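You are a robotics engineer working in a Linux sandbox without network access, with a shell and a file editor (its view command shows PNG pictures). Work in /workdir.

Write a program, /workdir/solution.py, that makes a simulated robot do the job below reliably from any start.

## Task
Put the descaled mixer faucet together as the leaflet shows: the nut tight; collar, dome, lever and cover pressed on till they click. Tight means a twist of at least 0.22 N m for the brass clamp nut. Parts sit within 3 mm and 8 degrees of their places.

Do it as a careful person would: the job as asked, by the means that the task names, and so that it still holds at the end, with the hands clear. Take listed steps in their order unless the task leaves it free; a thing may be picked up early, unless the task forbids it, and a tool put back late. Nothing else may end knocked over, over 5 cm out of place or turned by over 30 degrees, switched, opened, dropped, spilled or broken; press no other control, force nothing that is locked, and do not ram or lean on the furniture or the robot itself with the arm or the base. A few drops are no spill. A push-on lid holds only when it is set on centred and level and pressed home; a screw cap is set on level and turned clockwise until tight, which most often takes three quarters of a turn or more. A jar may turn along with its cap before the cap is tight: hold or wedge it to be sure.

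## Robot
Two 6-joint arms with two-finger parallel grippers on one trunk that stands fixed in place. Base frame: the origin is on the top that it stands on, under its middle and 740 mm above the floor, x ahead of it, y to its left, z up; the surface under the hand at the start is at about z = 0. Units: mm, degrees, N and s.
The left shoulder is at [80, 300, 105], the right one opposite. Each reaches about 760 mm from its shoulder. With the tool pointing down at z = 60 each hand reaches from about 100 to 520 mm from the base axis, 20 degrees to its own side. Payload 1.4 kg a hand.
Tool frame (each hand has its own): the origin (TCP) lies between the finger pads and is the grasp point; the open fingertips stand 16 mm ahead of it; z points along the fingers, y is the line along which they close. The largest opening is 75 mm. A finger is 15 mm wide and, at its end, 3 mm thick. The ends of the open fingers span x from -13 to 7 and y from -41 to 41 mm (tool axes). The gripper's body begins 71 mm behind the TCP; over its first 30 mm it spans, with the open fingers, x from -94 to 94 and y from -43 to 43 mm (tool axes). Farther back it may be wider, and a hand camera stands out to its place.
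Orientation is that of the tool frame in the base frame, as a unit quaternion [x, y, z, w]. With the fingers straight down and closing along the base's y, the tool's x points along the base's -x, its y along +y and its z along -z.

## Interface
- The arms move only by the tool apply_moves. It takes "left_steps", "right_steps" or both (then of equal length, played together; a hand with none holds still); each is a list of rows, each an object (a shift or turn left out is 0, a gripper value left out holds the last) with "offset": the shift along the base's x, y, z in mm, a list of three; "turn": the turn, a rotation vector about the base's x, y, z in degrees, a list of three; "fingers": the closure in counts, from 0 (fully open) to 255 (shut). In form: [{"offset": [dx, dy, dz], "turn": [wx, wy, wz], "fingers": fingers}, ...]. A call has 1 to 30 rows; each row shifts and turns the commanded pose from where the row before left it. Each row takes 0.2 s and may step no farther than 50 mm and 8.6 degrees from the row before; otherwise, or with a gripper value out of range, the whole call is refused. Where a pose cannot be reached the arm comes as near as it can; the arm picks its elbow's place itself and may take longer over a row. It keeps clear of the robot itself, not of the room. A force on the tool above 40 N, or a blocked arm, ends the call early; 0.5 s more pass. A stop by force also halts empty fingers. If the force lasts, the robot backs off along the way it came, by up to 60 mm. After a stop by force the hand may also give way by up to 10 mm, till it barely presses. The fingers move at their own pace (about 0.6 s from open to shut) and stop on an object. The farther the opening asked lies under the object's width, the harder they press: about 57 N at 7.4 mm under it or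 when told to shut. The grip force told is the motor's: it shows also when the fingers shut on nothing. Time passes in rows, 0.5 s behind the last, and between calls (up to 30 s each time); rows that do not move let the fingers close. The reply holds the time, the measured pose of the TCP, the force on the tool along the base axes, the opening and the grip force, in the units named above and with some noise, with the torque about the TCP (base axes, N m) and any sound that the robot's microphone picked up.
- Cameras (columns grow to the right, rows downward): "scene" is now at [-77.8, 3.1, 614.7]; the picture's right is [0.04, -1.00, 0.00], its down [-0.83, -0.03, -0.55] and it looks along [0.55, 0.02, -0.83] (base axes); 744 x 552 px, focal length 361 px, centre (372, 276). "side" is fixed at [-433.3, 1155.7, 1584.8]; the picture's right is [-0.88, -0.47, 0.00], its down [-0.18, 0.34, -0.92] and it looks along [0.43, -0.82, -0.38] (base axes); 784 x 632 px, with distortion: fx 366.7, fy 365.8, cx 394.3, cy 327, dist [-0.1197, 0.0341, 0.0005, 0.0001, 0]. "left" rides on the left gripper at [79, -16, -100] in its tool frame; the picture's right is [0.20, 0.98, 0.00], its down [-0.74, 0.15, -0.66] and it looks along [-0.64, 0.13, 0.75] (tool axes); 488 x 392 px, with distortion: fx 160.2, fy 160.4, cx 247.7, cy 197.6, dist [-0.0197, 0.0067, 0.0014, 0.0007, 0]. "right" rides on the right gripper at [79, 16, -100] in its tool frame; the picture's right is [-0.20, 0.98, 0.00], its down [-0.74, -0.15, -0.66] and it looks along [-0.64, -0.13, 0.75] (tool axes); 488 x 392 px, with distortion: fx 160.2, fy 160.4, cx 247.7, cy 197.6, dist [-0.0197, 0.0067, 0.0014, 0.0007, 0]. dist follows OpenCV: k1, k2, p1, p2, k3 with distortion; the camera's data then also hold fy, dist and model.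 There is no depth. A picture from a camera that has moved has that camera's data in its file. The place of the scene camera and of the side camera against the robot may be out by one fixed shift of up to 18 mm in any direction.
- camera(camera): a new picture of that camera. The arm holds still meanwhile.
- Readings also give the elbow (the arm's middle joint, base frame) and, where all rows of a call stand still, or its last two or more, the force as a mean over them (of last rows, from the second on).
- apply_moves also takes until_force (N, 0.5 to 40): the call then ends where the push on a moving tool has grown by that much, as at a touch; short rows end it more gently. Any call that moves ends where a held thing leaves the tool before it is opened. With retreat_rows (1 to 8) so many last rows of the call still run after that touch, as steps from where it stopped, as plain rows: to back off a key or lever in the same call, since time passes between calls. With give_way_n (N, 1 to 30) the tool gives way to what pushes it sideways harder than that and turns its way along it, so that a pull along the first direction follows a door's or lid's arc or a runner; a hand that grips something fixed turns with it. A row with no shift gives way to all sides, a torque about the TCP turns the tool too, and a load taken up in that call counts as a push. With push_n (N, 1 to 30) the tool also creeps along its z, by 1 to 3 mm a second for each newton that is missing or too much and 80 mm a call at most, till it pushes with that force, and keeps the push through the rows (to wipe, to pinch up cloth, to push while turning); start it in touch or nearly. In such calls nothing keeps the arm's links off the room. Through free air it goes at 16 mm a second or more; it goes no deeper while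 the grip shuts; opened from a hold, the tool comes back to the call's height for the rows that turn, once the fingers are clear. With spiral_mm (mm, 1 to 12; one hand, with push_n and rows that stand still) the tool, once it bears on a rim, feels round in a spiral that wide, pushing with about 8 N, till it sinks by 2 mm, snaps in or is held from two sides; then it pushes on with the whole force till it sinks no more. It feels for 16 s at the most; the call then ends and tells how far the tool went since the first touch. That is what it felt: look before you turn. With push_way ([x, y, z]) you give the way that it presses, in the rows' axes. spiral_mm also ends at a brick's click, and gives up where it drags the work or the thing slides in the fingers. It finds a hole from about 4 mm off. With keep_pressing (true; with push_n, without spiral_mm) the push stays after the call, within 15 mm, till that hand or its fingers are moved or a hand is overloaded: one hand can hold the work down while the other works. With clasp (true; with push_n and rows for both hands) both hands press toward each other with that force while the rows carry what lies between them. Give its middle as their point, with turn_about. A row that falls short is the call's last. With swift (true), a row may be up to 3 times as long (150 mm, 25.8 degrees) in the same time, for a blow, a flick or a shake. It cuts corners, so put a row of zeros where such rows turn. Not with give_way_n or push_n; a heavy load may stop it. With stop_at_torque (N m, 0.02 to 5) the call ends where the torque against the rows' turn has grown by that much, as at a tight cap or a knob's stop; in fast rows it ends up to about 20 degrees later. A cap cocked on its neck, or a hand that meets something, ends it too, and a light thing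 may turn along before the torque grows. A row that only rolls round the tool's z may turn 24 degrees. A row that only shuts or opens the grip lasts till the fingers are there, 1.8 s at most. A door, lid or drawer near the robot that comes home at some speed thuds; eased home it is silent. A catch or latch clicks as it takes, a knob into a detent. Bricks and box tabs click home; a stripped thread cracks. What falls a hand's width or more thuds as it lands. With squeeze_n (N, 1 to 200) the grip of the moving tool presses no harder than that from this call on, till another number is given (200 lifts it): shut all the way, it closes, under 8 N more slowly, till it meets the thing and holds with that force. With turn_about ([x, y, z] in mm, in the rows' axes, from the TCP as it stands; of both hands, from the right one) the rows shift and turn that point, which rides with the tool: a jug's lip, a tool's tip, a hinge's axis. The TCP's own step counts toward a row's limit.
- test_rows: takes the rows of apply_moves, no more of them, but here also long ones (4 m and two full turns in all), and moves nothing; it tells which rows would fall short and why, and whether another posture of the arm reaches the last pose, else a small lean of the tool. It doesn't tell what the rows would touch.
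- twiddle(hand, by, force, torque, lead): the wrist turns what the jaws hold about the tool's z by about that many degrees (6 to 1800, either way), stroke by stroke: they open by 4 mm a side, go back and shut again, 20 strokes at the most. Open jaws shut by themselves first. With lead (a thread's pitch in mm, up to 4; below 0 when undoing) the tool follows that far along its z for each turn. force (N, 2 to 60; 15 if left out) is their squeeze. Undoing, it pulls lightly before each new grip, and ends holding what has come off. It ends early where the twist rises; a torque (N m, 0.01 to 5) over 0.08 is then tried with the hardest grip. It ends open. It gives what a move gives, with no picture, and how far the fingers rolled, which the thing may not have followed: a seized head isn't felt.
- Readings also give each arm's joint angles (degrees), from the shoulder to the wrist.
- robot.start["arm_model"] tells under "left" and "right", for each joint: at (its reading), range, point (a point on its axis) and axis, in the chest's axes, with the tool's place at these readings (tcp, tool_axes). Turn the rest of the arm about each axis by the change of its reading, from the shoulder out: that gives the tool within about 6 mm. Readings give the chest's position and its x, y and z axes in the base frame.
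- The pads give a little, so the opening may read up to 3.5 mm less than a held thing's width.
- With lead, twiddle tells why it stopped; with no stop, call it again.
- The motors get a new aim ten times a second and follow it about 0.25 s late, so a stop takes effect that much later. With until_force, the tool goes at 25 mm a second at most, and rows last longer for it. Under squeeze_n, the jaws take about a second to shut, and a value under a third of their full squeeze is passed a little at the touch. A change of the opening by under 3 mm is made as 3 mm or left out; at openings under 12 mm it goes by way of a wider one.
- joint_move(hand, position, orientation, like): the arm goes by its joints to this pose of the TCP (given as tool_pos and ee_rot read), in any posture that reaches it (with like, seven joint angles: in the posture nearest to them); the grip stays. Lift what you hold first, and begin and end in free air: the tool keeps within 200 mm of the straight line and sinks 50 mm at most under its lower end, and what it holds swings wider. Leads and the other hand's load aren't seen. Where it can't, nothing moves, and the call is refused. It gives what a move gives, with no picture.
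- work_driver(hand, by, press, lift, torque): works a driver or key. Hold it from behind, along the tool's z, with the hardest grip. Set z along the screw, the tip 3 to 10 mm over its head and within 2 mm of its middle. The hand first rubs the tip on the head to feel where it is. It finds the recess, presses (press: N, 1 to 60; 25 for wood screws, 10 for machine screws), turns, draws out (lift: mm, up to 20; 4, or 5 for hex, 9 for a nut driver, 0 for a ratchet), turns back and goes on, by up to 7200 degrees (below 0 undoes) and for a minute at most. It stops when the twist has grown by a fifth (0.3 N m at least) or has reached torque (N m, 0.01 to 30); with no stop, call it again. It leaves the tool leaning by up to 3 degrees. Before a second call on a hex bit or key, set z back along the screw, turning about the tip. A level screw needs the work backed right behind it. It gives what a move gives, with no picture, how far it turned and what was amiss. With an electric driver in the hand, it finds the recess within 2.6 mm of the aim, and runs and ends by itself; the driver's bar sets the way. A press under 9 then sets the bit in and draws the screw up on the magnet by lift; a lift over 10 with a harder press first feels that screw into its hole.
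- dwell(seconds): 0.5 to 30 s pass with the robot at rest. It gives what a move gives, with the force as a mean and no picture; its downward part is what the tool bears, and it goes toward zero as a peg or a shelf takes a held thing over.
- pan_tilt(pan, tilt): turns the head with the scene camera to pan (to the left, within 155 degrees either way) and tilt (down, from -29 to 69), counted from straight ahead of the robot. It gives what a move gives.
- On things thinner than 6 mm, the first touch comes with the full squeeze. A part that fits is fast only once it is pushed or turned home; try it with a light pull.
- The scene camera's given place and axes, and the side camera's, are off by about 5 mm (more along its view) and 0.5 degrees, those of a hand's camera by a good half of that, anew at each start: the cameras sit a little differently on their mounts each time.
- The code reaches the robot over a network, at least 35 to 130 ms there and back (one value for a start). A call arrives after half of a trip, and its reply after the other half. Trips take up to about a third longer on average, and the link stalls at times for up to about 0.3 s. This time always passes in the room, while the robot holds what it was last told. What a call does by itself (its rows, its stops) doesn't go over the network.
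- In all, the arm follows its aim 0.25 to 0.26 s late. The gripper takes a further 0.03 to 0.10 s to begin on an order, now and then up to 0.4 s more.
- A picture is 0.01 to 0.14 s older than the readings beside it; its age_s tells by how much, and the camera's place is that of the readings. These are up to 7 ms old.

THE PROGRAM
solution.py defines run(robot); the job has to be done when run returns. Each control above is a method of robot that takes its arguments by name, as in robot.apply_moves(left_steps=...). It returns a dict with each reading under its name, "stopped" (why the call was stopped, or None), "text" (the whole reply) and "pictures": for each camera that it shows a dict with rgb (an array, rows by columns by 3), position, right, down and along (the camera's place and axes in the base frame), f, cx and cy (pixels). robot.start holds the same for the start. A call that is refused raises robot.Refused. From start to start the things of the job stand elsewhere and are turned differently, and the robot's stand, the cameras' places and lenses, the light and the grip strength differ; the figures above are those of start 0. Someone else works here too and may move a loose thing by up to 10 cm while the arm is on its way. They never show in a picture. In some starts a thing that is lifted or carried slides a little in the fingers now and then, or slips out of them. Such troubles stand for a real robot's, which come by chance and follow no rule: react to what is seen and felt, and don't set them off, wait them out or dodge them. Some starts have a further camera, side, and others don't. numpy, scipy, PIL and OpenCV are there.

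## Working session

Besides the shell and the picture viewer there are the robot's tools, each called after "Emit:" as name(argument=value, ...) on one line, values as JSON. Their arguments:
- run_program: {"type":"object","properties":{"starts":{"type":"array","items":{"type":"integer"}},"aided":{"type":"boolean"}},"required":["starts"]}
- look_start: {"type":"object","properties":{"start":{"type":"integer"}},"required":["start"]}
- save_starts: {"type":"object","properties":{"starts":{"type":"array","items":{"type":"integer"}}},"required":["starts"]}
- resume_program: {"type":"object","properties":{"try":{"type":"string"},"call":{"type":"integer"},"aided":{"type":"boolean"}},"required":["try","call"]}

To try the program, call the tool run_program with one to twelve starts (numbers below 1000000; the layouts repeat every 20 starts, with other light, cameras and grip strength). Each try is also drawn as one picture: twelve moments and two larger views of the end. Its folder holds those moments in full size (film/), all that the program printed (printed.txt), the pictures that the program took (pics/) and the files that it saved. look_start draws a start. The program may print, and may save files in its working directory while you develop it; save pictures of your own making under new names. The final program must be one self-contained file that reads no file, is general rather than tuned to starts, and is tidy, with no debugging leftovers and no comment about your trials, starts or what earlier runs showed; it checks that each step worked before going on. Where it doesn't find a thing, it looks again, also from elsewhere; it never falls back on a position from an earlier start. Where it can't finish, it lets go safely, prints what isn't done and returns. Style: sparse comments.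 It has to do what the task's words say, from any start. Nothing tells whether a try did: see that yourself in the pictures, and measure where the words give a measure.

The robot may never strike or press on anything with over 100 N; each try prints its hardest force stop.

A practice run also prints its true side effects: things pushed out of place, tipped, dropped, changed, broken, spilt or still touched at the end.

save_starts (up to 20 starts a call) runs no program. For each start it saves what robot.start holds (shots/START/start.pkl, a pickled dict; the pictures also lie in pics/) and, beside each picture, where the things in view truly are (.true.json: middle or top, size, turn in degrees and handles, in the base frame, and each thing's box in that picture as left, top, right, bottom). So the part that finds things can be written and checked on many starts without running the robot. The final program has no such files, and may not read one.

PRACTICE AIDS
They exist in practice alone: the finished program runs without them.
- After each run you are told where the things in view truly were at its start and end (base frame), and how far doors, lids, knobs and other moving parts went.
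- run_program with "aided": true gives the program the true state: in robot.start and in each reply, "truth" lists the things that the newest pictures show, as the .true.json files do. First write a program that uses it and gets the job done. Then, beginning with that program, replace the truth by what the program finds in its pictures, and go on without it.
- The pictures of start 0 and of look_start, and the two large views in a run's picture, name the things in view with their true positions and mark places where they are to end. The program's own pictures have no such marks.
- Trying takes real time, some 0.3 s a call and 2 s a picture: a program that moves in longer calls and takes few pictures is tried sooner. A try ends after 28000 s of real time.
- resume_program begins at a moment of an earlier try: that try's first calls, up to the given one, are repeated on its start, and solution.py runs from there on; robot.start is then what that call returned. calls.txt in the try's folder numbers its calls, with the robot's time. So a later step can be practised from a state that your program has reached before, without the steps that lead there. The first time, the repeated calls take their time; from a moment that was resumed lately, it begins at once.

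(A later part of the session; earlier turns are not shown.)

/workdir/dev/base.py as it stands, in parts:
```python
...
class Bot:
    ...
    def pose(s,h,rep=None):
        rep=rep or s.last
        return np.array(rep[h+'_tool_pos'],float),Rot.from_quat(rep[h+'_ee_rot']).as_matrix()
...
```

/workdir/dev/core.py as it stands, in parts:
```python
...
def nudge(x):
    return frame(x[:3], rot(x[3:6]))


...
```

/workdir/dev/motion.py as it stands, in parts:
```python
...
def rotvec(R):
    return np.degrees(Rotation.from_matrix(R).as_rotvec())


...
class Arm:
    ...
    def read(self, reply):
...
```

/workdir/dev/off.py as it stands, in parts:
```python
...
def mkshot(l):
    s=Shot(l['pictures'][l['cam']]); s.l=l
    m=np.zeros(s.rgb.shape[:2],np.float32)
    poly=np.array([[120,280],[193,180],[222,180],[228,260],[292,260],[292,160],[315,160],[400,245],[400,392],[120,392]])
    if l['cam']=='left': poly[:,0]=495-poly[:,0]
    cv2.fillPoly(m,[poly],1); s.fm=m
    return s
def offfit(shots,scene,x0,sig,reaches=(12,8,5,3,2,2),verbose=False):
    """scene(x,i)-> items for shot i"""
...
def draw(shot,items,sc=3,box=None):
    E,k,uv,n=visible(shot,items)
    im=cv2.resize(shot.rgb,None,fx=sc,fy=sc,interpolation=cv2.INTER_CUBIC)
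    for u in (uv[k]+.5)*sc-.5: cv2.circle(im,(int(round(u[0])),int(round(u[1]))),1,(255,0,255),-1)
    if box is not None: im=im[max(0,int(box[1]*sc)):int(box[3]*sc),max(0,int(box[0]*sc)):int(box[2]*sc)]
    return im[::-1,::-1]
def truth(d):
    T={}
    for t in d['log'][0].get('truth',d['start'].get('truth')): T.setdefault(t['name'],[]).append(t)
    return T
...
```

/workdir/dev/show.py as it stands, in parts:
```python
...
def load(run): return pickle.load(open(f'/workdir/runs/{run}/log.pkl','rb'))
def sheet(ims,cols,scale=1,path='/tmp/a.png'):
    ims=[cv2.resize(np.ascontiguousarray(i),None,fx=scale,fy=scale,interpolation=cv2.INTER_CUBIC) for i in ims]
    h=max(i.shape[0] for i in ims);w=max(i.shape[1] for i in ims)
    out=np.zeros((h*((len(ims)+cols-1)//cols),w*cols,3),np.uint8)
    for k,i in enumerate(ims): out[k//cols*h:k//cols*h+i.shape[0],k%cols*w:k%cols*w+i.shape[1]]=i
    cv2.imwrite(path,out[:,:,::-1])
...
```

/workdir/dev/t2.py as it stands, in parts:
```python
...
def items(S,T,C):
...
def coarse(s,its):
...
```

View /tmp/a.png

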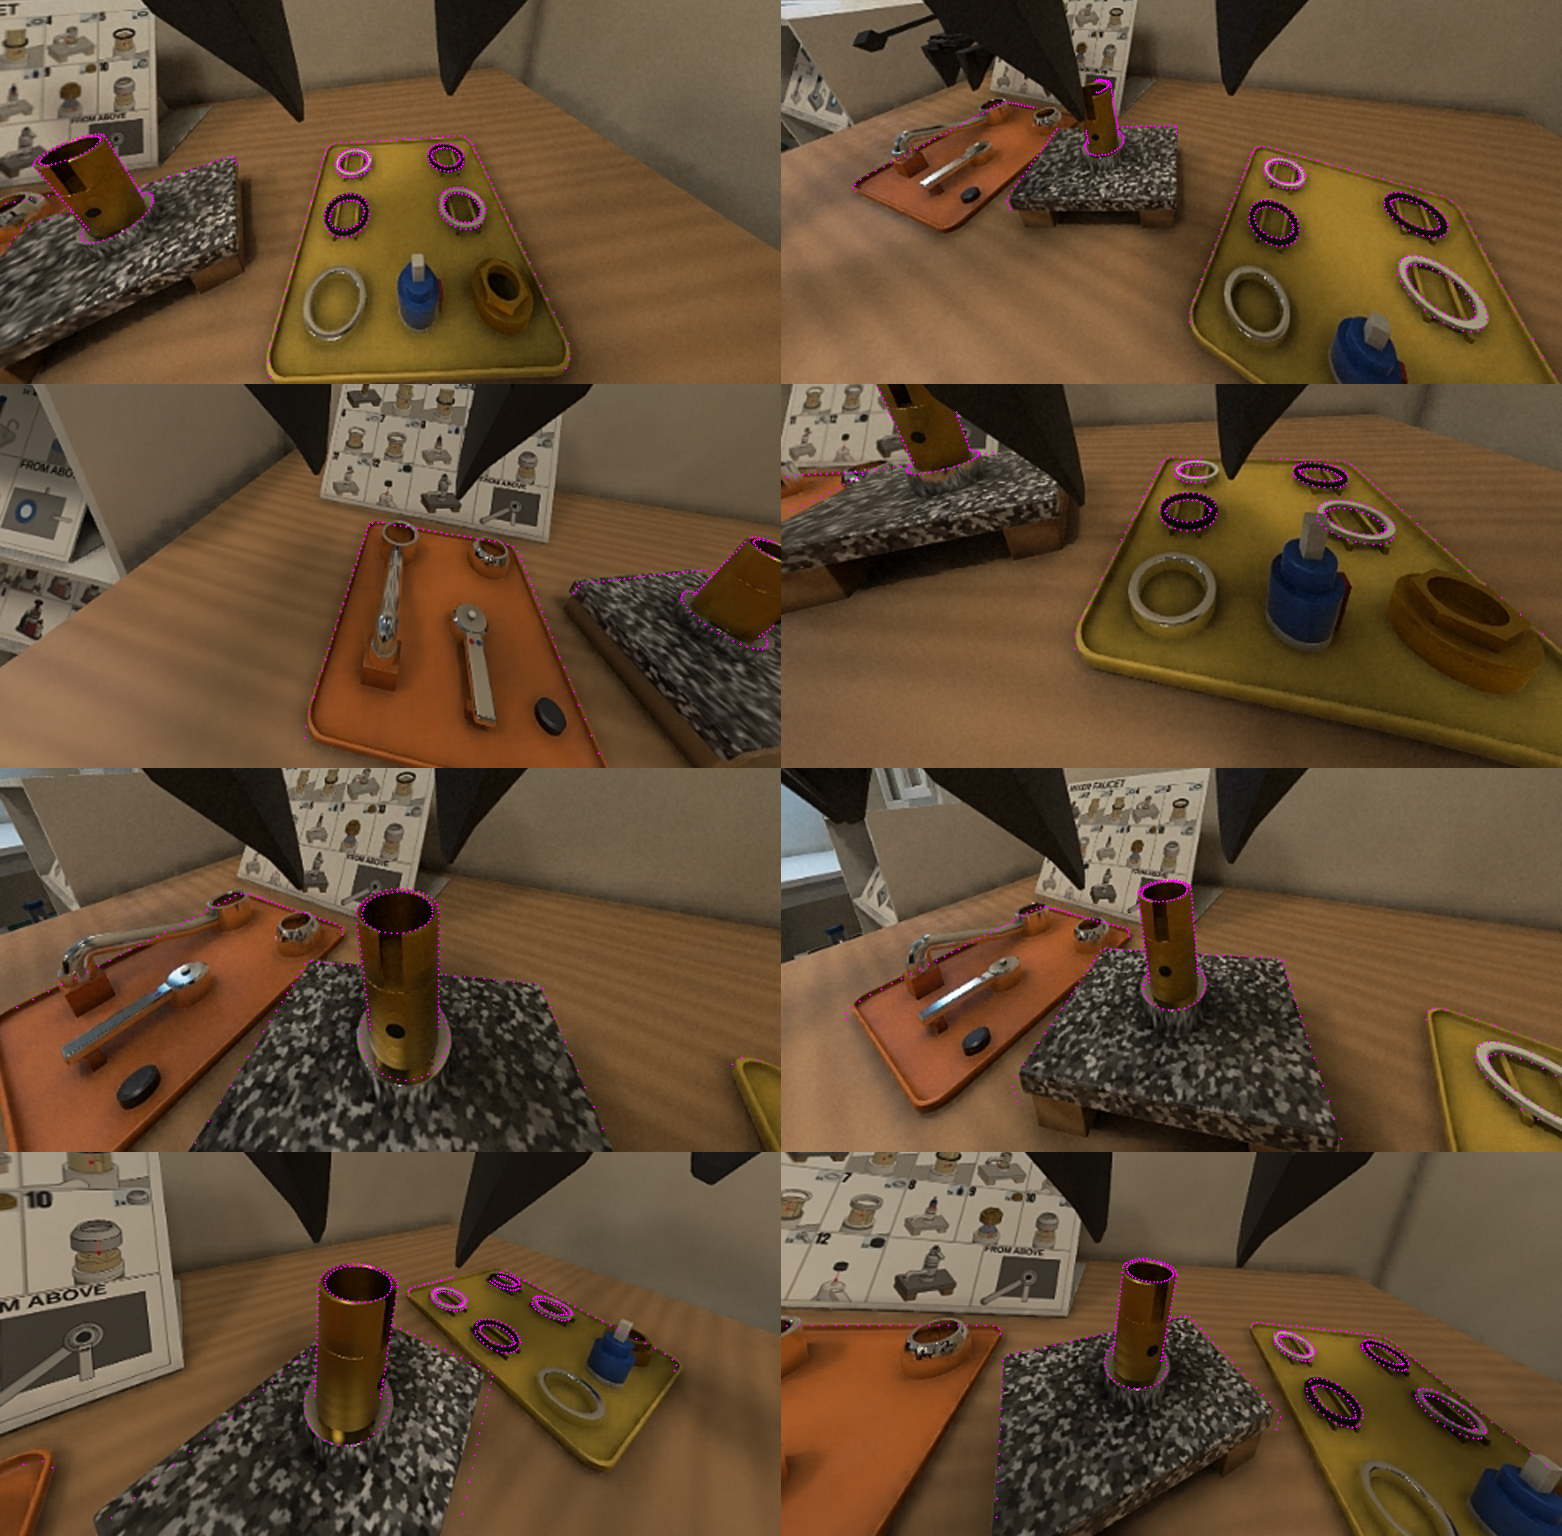

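```bash
cd /workdir/dev; cat > t3.py <<'EOF'
from t2 import *
import sys
S=dict(names); S.update(py=20)
free=dict(slab1=5,slab0=5,py=5,pr=1,fr=1,fz=4,ir=1,yw=.5,yh=.5,yz=1,ow=.5,oh=.5,oz=1,ro=.5,ri=1)
shots=[];Ts=[]
for run in ['006_start15','006_start0','006_start10']:
    d=load(run);T=truth(d)
    for i,l in enumerate(d['log']):
        s=mkshot(l); s.T=T; s.id=(run,i); shots.append(s)
for it in range(3):
    for s in shots:
        if it<2:
            w=coarse(s,items(S,s.T,s.read)); C0=s.read@nudge([0,0,0,*w])
        else: C0=s.pose
        x,q,sd=offfit([s],lambda x,i:items(S,s.T,C0@nudge(x)),np.zeros(6),[10,10,10,3,3,3]); s.pose=C0@nudge(x); s.q=q[0]
    good=[s for s in shots if s.q>.45 and s.id[1] in(0,1,3,7,8,9,10,14,15,16,17)]
    K=list(free)
    def scene(x,i):
        S2=dict(S); S2.update(zip(K,x)); return items(S2,good[i].T,good[i].pose@nudge(x[len(K)+6*i:len(K)+6*i+6]))
    x,q,sd=offfit(good,scene,[S[k] for k in K]+[0]*6*len(good),[free[k] for k in K]+[10,10,10,3,3,3]*len(good),(8,5,3,2))
    S.update(zip(K,x)); print(len(good),np.mean(q),{k:round(float(S[k]),2) for k in K})
    for i,s in enumerate(good): s.pose=s.pose@nudge(x[len(K)+6*i:len(K)+6*i+6])
for s in shots: print(s.id,s.l['cam'],round(s.q,2),s.pose[:3,3]-s.read[:3,3],rotvec(s.pose[:3,:3]@s.read[:3,:3].T))
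pickle.dump((S,{s.id:(s.pose,s.q) for s in shots}),open('poses.pkl','wb'))
sheet([draw(shots[k],items(S,shots[k].T,shots[k].pose),2,(0,0,488,240)) for k in (8,9,15,17,26,27)],2,.8)
EOF
time python3 t3.py
```

```text
17 0.6753980577300972 {'slab1': 52.25, 'slab0': 35.0, 'py': 0.91, 'pr': 20.54, 'fr': 28.1, 'fz': 75.71, 'ir': 17.87, 'yw': 120.75, 'yh': 135.06, 'yz': 10.92, 'ow': 119.5, 'oh': 134.71, 'oz': 10.49, 'ro': 26.42, 'ri': 21.72}
33 0.6833023906891422 {'slab1': 52.15, 'slab0': 35.0, 'py': -0.07, 'pr': 20.48, 'fr': 27.91, 'fz': 76.28, 'ir': 17.94, 'yw': 120.72, 'yh': 135.16, 'yz': 11.08, 'ow': 119.44, 'oh': 134.53, 'oz': 10.53, 'ro': 26.48, 'ri': 21.77}
33 0.6827617414641733 {'slab1': 52.16, 'slab0': 35.0, 'py': -0.08, 'pr': 20.48, 'fr': 27.91, 'fz': 76.27, 'ir': 17.94, 'yw': 120.71, 'yh': 135.17, 'yz': 11.09, 'ow': 119.43, 'oh': 134.48, 'oz': 10.58, 'ro': 26.48, 'ri': 21.77}
('006_start15', 0) right 0.74 [-1.28 -5.7  -2.24] [-1.9  -3.31  1.29]
('006_start15', 1) right 0.69 [ 2.87  2.11 -2.3 ] [-0.45 -3.84  1.07]
('006_start15', 2) left 0.71 [-9.19  4.56 -0.73] [-0.11 -3.62 -1.47]
('006_start15', 3) left 0.7 [-10.09  -1.35  -1.26] [-1.4  -3.01 -0.98]
('006_start15', 4) right 0.64 [ 0.96 -2.94 -1.06] [-1.93 -2.94  1.26]
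('006_start15', 5) right 0.64 [ 1.92 -3.58 -1.67] [-1.12 -3.44  1.23]
('006_start15', 6) right 0.65 [ -5.51 -11.14  -1.55] [-2.99 -1.55  1.23]
('006_start15', 7) right 0.65 [3.09 8.16 0.08] [-0.22 -3.5   0.47]
('006_start15', 8) right 0.68 [ 2.75  7.94 -0.89] [-0.27 -3.81  0.49]
('006_start15', 9) right 0.67 [3.1  6.29 0.95] [-0.23 -3.85  0.61]
('006_start15', 10) right 0.67 [-0.22  4.45  0.77] [ 0.37 -2.78  0.87]
('006_start15', 11) left 0.57 [-8.53  4.03  2.16] [-0.61 -2.64 -0.67]
('006_start15', 12) left 0.56 [-8.26 -0.02 -1.3 ] [-1.14 -3.1  -1.45]
('006_start15', 13) left 0.56 [-9.09 -2.82 -3.36] [-1.8  -2.76 -1.42]
('006_start15', 14) left 0.68 [-8.   -3.88 -1.2 ] [-1.57 -2.32 -0.7 ]
('006_start15', 15) left 0.7 [-9.11 -4.47 -1.94] [-1.25 -2.24 -1.24]
('006_start15', 16) left 0.7 [-9.43 -3.74  1.15] [-1.46 -2.27 -1.03]
('006_start15', 17) left 0.69 [-10.93  -5.3    0.05] [-1.67 -1.29 -1.  ]
('006_start0', 0) right 0.72 [ 1.94 -2.71  4.67] [ 2.5   2.47 -0.34]
('006_start0', 1) right 0.7 [ 1.89 -5.19  3.86] [ 0.55  3.51 -0.66]
('006_start0', 2) left 0.62 [-1.93  3.5   0.54] [ 0.91 -0.9  -2.3 ]
('006_start0', 3) left 0.7 [ 0.35  3.7  -1.5 ] [ 0.62 -1.49 -2.05]
('006_start0', 4) right 0.65 [ 1.95 -6.4   3.61] [ 1.76  3.48 -0.19]
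('006_start0', 5) right 0.66 [ 2.71 -8.21  3.32] [ 0.83  3.6  -0.31]
('006_start0', 6) right 0.69 [ 1.83 -1.73  3.61] [2.99 2.03 0.02]
('006_start0', 7) right 0.62 [ 5.85 -9.57  0.91] [-1.07  3.86 -0.03]
('006_start0', 8) right 0.62 [  5.44 -10.07   0.83] [-1.2   3.72 -0.43]
('006_start0', 9) right 0.66 [ 4.67 -9.67  0.96] [-1.26  3.75 -0.04]
('006_start0', 10) right 0.69 [  4.98 -10.53   0.64] [-1.31  3.74 -0.13]
('006_start0', 11) left 0.57 [ 4.92  7.54 -2.35] [ 0.3  -0.33 -3.12]
('006_start0', 12) left 0.5 [-0.72  5.96 -3.03] [ 0.47 -1.55 -2.84]
('006_start0', 13) left 0.52 [ 0.98  5.88 -3.68] [ 0.35 -1.62 -2.47]
('006_start0', 14) left 0.68 [ 2.93  2.66 -0.16] [ 0.74 -1.53 -1.82]
('006_start0', 15) left 0.7 [ 3.38  2.82 -1.11] [ 0.96 -1.37 -1.99]
('006_start0', 16) left 0.7 [ 2.1   2.72 -0.16] [ 0.88 -1.58 -1.73]
('006_start0', 17) left 0.69 [-0.84  3.79 -0.12] [ 0.94 -0.65 -2.07]
('006_start10', 0) right 0.75 [-1.95  1.02 -3.38] [-2.11  0.42  1.16]
('006_start10', 1) right 0.72 [ 1.1   0.06 -3.22] [-2.86 -0.69  0.71]
('006_start10', 2) left 0.69 [-2.28 -1.74  3.44] [-4.35  2.16  1.8 ]
('006_start10', 3) left 0.67 [-4.32  5.55  0.77] [-2.85  3.88  1.91]
('006_start10', 4) right 0.65 [ 0.35  1.4  -1.35] [-2.73  0.51  0.83]
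('006_start10', 5) right 0.64 [ 1.02 -1.49 -2.87] [-2.57 -0.1   1.03]
('006_start10', 6) right 0.71 [-0.41  3.32 -2.54] [-2.38  1.36  0.85]
('006_start10', 7) right 0.63 [ 1.23  2.7  -3.1 ] [-3.03 -1.17  0.61]
('006_start10', 8) right 0.66 [ 2.46  0.77 -2.83] [-2.95 -1.29  0.35]
('006_start10', 9) right 0.67 [ 3.05  0.45 -3.  ] [-3.05 -0.96  0.25]
('006_start10', 10) right 0.67 [ 3.05 -1.01 -3.96] [-2.91 -0.92  0.74]
('006_start10', 11) left 0.43 [ 7.15 20.38 14.5 ] [-6.34  9.37  0.38]
('006_start10', 12) left 0.51 [-0.53  3.34  0.73] [-4.32  2.71  1.21]
('006_start10', 13) left 0.48 [ 0.11  6.86 -1.1 ] [-3.17  3.62  1.44]
('006_start10', 14) left 0.67 [ 1.22 12.84  1.17] [-1.47  4.72  1.12]
('006_start10', 15) left 0.7 [ 2.   12.8   0.79] [-1.46  4.97  1.37]
('006_start10', 16) left 0.69 [-0.02 11.73  1.56] [-1.39  5.11  0.98]
('006_start10', 17) left 0.68 [ 1.73 12.17  1.79] [-1.29  4.46  1.13]
real	1m45.273s
user	1m47.222s
sys	0m0.326s
```

View /tmp/a.png

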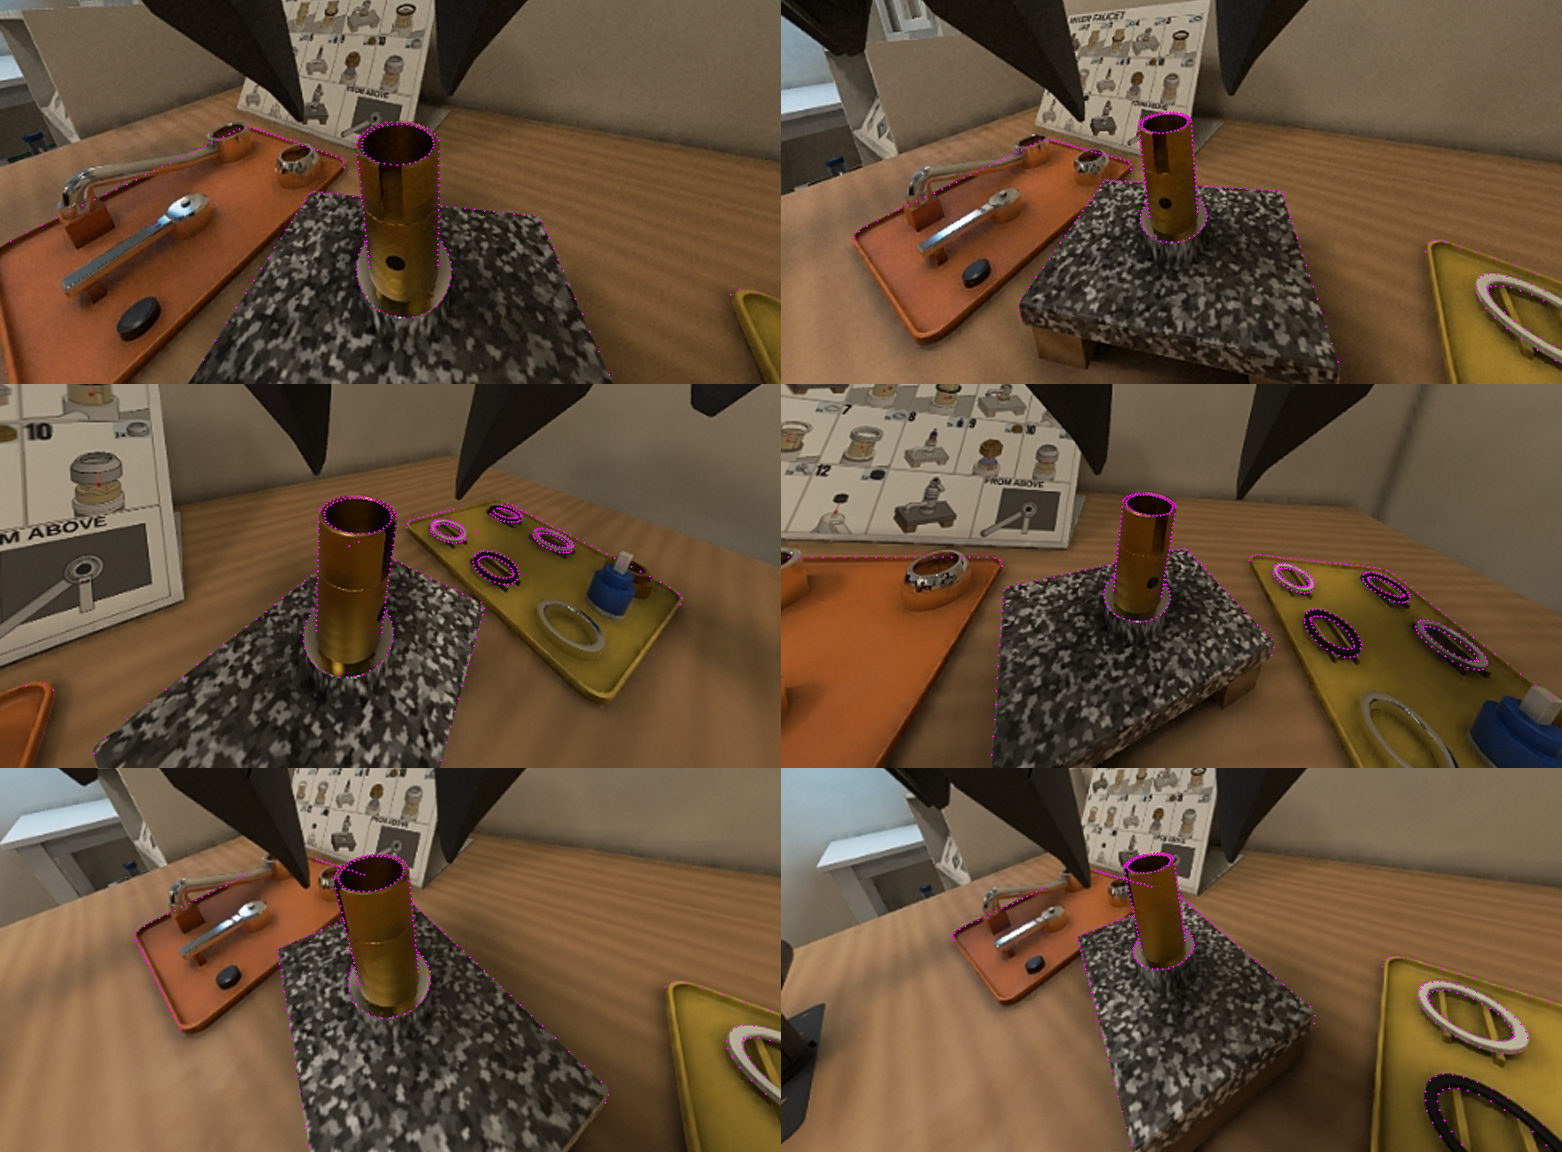

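```bash
cd /workdir; ls; ls dev runs; wc -l dev/*.py
```

```text
dev
pics
runs
shots
solution.py
start0
dev:
an3.py
base.py
core.py
ex1.py
ex2.py
ex3.py
ex4.py
ex5.py
kin.py
meas.py
motion.py
off.py
poses.pkl
show.py
t1.py
t2.py
t3.py

runs:
002_start3
003_start4
004_start0
005_start12
006_start0
006_start10
006_start15
006_start3
006_start5
006_start8
007_start10
   23 dev/an3.py
   33 dev/base.py
  172 dev/core.py
   13 dev/ex1.py
   49 dev/ex2.py
   28 dev/ex3.py
   39 dev/ex4.py
   43 dev/ex5.py
   28 dev/kin.py
   38 dev/meas.py
  129 dev/motion.py
   65 dev/off.py
   11 dev/show.py
    7 dev/t1.py
   34 dev/t2.py
   25 dev/t3.py
  737 total
```

```bash
cd /workdir/dev; cat motion.py; cat core.py
```

```text
import numpy as np
import cv2
from scipy.spatial.transform import Rotation

UP = np.array([0.0, 0.0, 1.0])
JOINTS = [0, 1, 3, 4, 5, 6]


def rot(degrees):
    return cv2.Rodrigues(np.radians(np.asarray(degrees, float)))[0]


def rotvec(R):
    return np.degrees(Rotation.from_matrix(R).as_rotvec())


def yawed(angle):
    return rot([0, 0, angle])


def leaning(yaw, lean):
    """Tool orientation: fingers down, leaning toward the heading yaw."""
    return yawed(yaw) @ rot([0, -lean, 0]) @ np.diag([-1.0, 1.0, -1.0])


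class Arm:
    def __init__(self, robot, side):
        self.robot, self.side = robot, side
        model, chest = robot.start["arm_model"][side], np.array(robot.start["chest position"])
        self.rest = np.array(model["at"])[JOINTS]
        self.range = np.array(model["range"])[JOINTS]
        self.points = np.array(model["point"])[JOINTS] + chest
        self.axes = np.array(model["axis"])[JOINTS]
        self.axes /= np.linalg.norm(self.axes, axis=1, keepdims=True)
        self.tcp = np.array(model["tcp"]) + chest
        self.tool = Rotation.from_matrix(np.array(model["tool_axes"]).T).as_matrix()
        self.q = self.rest
        self.read(robot.start)
        self.cmd = self.q.copy()
        self.way = np.zeros(6)
        self.play = np.tile([0.0, 0.0], (6, 1))
        self.play[:, 1] = [0.57, 1.48, 1.25, 1.2, 0.65, 0.65]
        self.play_cov = np.tile(np.diag([0.3, 0.05]), (6, 1, 1))

    def fk(self, q, jacobian=False):
        R, t, axes, points = np.eye(3), np.zeros(3), [], []
        for axis, point, angle in zip(self.axes, self.points, q - self.rest):
            axes.append(R @ axis)
            points.append(R @ point + t)
            turn = rot(axis * angle)
            t, R = t + R @ (point - turn @ point), R @ turn
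        p, R = R @ self.tcp + t, R @ self.tool
        if not jacobian:
            return p, R
        return p, R, np.vstack([np.radians(np.cross(axes, p - np.array(points))).T, np.array(axes).T])

    def ik(self, p, R, q=None):
        q = np.array(self.q if q is None else q)
        for _ in range(40):
            p0, R0, jac = self.fk(q, True)
            miss = np.r_[p - p0, rotvec(R @ R0.T)]
            if abs(miss).max() < 0.005:
                return q
            step = np.linalg.solve(jac.T @ jac + 1e-4 * np.eye(6), jac.T @ miss)
            q = q + step / max(1.0, abs(step).max() / 20)
        return None

    def read(self, reply):
        self.reply = reply
        self.p = np.array(reply[self.side + "_tool_pos"])
        self.R = Rotation.from_quat(reply[self.side + "_ee_rot"]).as_matrix()
        self.force = np.array(reply[self.side + "_ft_force"])
        self.opening = reply[self.side + "_opening"]
        angles = np.array(reply[self.side + "_joint angles"])[JOINTS]
        q = self.ik(self.p, self.R, angles)
        self.q = angles if q is None else q

    def play_rows(self, commands, rest=3, **options):
        rows, (p0, R0) = [], self.fk(self.cmd)
        for q in commands:
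            p, R = self.fk(q)
            turn = rotvec(R @ R0.T)
            n = int(max(np.linalg.norm(p - p0) / 49, np.linalg.norm(turn) / 8.5)) + 1
            rows += [{"offset": list((p - p0) / n), "turn": list(turn / n)}] * n
            p0, R0 = p, R
        rows += [{}] * rest
        for i in range(0, len(rows), 30):
            self.read(self.robot.apply_moves(**{self.side + "_steps": rows[i:i + 30]}, **options))
            if self.reply["stopped"]:
                print("STOPPED", self.reply["text"])
                break
        self.cmd = np.array(commands[-1])

    def follow(self, path, rest=3, dead=0.06):
        at, cmd, commands = self.q.copy(), self.cmd.copy(), []
        moved = np.zeros(6, bool)
        for q in path:
            moving = abs(q - at) > dead
            self.way = np.where(moving, np.sign(q - at), self.way)
            at = np.where(moving, q, at)
            cmd = np.where(moving, q + self.play[:, 0] + self.way * self.play[:, 1], cmd)
            commands.append(cmd)
            moved |= moving
        travel = abs(path[-1] - self.q).max()
        self.play_rows(commands, rest)
        self.play_cov[:, 0, 0] += 0.003 + min(0.2, (travel / 60) ** 2)
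        self.play_cov[:, 1, 1] += 0.001 + min(0.05, (travel / 150) ** 2)
        for j in np.flatnonzero(moved):
            h, cov = np.array([1, self.way[j]]), self.play_cov[j]
            gain = cov @ h / (h @ cov @ h + 0.03)
            self.play[j] += gain * (at[j] - self.q[j])
            cov -= np.outer(gain, h @ cov)

    def line(self, p, R, step=30, turn=6):
        w = rotvec(R @ self.R.T)
        n = int(max(np.linalg.norm(p - self.p) / step, np.linalg.norm(w) / turn)) + 1
        path = [self.q]
        for k in np.arange(1, n + 1) / n:
            q = self.ik(self.p + k * (p - self.p), rot(k * w) @ self.R, path[-1])
            if q is None:
                return None
            path.append(q)
        return path[1:]

    def go(self, p, R, **kw):
        self.follow(self.line(np.array(p, float), R, **kw))

    def grip(self, opening, **options):
        self.read(self.robot.apply_moves(**{self.side + "_steps": [{"fingers": 255 * (1 - opening / 75)}]}, **options))


def unit(v):
    return v / np.maximum(np.linalg.norm(v, axis=-1, keepdims=True), 1e-9)


def frame(p=(0, 0, 0), R=np.eye(3)):
    T = np.eye(4)
    T[:3, :3], T[:3, 3] = R, p
    return T


def inverse(T):
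    return frame(-T[:3, :3].T @ T[:3, 3], T[:3, :3].T)


def carry(T, points):
    return np.asarray(points, float) @ T[:3, :3].T + T[:3, 3]


def nudge(x):
    return frame(x[:3], rot(x[3:6]))


class Shot:
    def __init__(self, picture):
        self.rgb = picture["rgb"]
        self.image = cv2.GaussianBlur(self.rgb.astype(np.float32), (0, 0), 0.6)
        axes = np.array([picture["right"], picture["down"], picture["along"]]).T
        self.read = frame(picture["position"], Rotation.from_matrix(axes).as_matrix())
        self.pose = self.read
        self.f = np.array([picture["f"], picture.get("fy", picture["f"])])
        self.centre = np.array([picture["cx"], picture["cy"]]) - 0.5
        self.dist = np.array(picture.get("dist", [0] * 5), float)

    def pixels(self, C):
        depth = np.maximum(C[..., 2], 1.0)
        a, b = C[..., 0] / depth, C[..., 1] / depth
        k1, k2, p1, p2 = self.dist[:4]
        r2 = np.minimum(a * a + b * b, 6.0)
        radial = 1 + r2 * (k1 + k2 * r2)
        u = a * radial + 2 * p1 * a * b + p2 * (r2 + 2 * a * a)
        v = b * radial + 2 * p2 * a * b + p1 * (r2 + 2 * b * b)
        return np.stack([u, v], -1) * self.f + self.centre

    def project(self, P):
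        return self.pixels(carry(inverse(self.pose), P))

    def holds(self, uv, margin=3):
        return ((uv > margin) & (uv < np.array(self.image.shape[1::-1]) - 1 - margin)).all(-1)

    def sample(self, uv, image=None):
        image = self.image if image is None else image
        flat = np.clip(uv, -9, 9999).astype(np.float32).reshape(len(uv), -1, 2)
        colours = cv2.remap(image, flat, None, cv2.INTER_LINEAR, borderMode=cv2.BORDER_REPLICATE)
        return colours.reshape(uv.shape[:-1] + image.shape[2:])

    def steps(self, uv, normal, look, reach):
        """The three strongest colour steps along each normal: offsets and strengths."""
        s = np.arange(-reach - 1.5, reach + 1.6, 0.5)
        tangent = normal[:, ::-1] * [1, -1]
        line = uv[:, None] + s[:, None] * normal[:, None]
        colours = sum(self.sample(line + k * tangent[:, None]) for k in (-1.2, 0, 1.2)) / 3
        fall = (colours[:, :-3] - colours[:, 3:]) / (colours.mean((1, 2), keepdims=True) + 25)
        signed = np.einsum("nsc,nc->ns", fall, look)
        plain = np.linalg.norm(fall @ OPPONENT.T, axis=-1)
        g = np.where(look.any(1)[:, None], signed, plain)
        before, at, after = g[:, :-2], g[:, 1:-1], g[:, 2:]
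        peak = np.where((at > before) & (at >= after) & (at > 0), at, 0)
        offset = s[2:-3] + 0.25 + 0.25 * (before - after) / np.minimum(before - 2 * at + after, -1e-6)
        best = np.argsort(-peak, axis=1)[:, :3]
        peak = np.take_along_axis(peak, best, 1)
        return np.where(peak > 0, np.take_along_axis(offset, best, 1), 0), peak ** 2 / (peak ** 2 + 0.08 ** 2)


OPPONENT = np.array([[0.33, 0.33, 0.33], [0.7, 0, -0.7], [-0.6, 1.2, -0.6]])
ANY = (0, 0, 0)
PALE = (-0.2, 0, 1.0)
DARK = (-0.5, -0.5, 0)
GREY = (-0.8, 0, 1.0)
BLUE = (-0.6, 0, 0.6)
BRASS = (0.5, 0, -1.3)
YELLOW = (-0.9, 1.9, -1.0)
ORANGE = (1.3, -1.9, 0)


def edge_set(points, tangents, outward, look):
    return np.hstack([np.broadcast_to(a, points.shape) for a in (points, tangents, outward, look)])


def rim(r, z, look, arc="all", side=1, n=None):
    def edges(eye):
        count = n or int(np.clip(2.2 * r, 14, 56))
        a = np.arange(count) * 2 * np.pi / count
        radial = np.stack([np.cos(a), np.sin(a), 0 * a], 1)
        facing = radial[:, :2] @ unit(eye[:2]) - min(0.9, r / np.linalg.norm(eye[:2]))
        keep = {"all": facing < 9, "near": facing > 0, "far": facing < 0}[arc]
        return edge_set(r * radial + z * UP, np.cross(UP, radial), side * radial, look), keep
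    return edges


def wall(r0, z0, r1, z1, look, n=None):
    def edges(eye):
        slope = (r1 - r0) / (z1 - z0)
        spread = np.arccos(np.clip((r0 + slope * (eye[2] - z0)) / np.linalg.norm(eye[:2]), -1, 1))
        count = n or max(2, int(abs(z1 - z0) / 2.5))
        k = (np.arange(count)[:, None] + 0.5) / count
        sets = []
        for a in np.arctan2(eye[1], eye[0]) + np.array([spread, -spread]):
            radial = np.array([np.cos(a), np.sin(a), 0])
            start, end = r0 * radial + z0 * UP, r1 * radial + z1 * UP
            sets.append(edge_set(start + k * (end - start), unit(end - start), radial, look))
        return np.vstack(sets), np.full(2 * count, 0 < spread < np.pi)
    return edges


def block(corners, z0, z1, look, spacing=3.0, creases=None, base=True):
    """Outline of an upright convex prism; corners run anticlockwise."""
    corners = np.c_[corners, np.zeros(len(corners))]
    following = np.roll(corners, -1, 0)
    normals = np.cross(unit(following - corners), UP)

    def edges(eye):
        seen = ((eye - corners) * normals).sum(1) > 0
        sets, keep = [], []

        def add(a, b, outward, shown, colour=look):
            count = max(1, int(round(np.linalg.norm(b - a) / spacing)))
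            sets.append(edge_set(a + (np.arange(count)[:, None] + 0.5) / count * (b - a), unit(b - a), outward, colour))
            keep.append(np.full(count, shown))
        for i, (a, b, normal) in enumerate(zip(corners, following, normals)):
            above = eye[2] > z1
            add(a + z1 * UP, b + z1 * UP, normal + UP * 0.01 if above and not seen[i] else UP, seen[i] != above)
            if creases is not None:
                add(a + z1 * UP, b + z1 * UP, normal, seen[i] and above, creases)
            if base:
                add(a + z0 * UP, b + z0 * UP, -UP, seen[i])
            add(a + z0 * UP, a + z1 * UP, unit(normal + normals[i - 1]), seen[i] != seen[i - 1])
        return np.vstack(sets), np.concatenate(keep)
    return edges


def oblong(x0, x1, y0, y1, radius=0):
    if not radius:
        return np.array([[x1, y1], [x0, y1], [x0, y0], [x1, y0]], float)
    a = np.radians(np.arange(4)[:, None] * 90 + [0, 30, 60, 90])
    centres = oblong(x0 + radius, x1 - radius, y0 + radius, y1 - radius)
    return (centres[:, None] + radius * np.stack([np.cos(a), np.sin(a)], -1)).reshape(-1, 2)


def tube(r_in, r_out, z0, z1):
    def inside(P):
        r = np.hypot(P[..., 0], P[..., 1])
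        return (r > r_in + 0.4 * (r_in > 0) - 1e-6) & (r < r_out - 0.4) & (P[..., 2] > z0 + 0.4) & (P[..., 2] < z1 - 0.4)
    return inside


def brick(x0, x1, y0, y1, z0, z1):
    return lambda P: ((P > np.array([x0, y0, z0]) + 0.4) & (P < np.array([x1, y1, z1]) - 0.4)).all(-1)


RAY = np.r_[np.arange(1, 12, 1.0), np.arange(12, 60, 2.0), np.arange(60, 260, 4.0)]


def hidden(points, solids):
    """Which points (camera frame) lie behind the solids, given as (test, pose in the camera)."""
    distance = np.linalg.norm(points, axis=1)[:, None]
    along = points[:, None] * np.maximum(1 - RAY / distance, 0)[..., None]
    covered = np.zeros(len(points), bool)
    for inside, T in solids:
        covered |= inside(carry(inverse(T), along)).any(1)
    return covered
```

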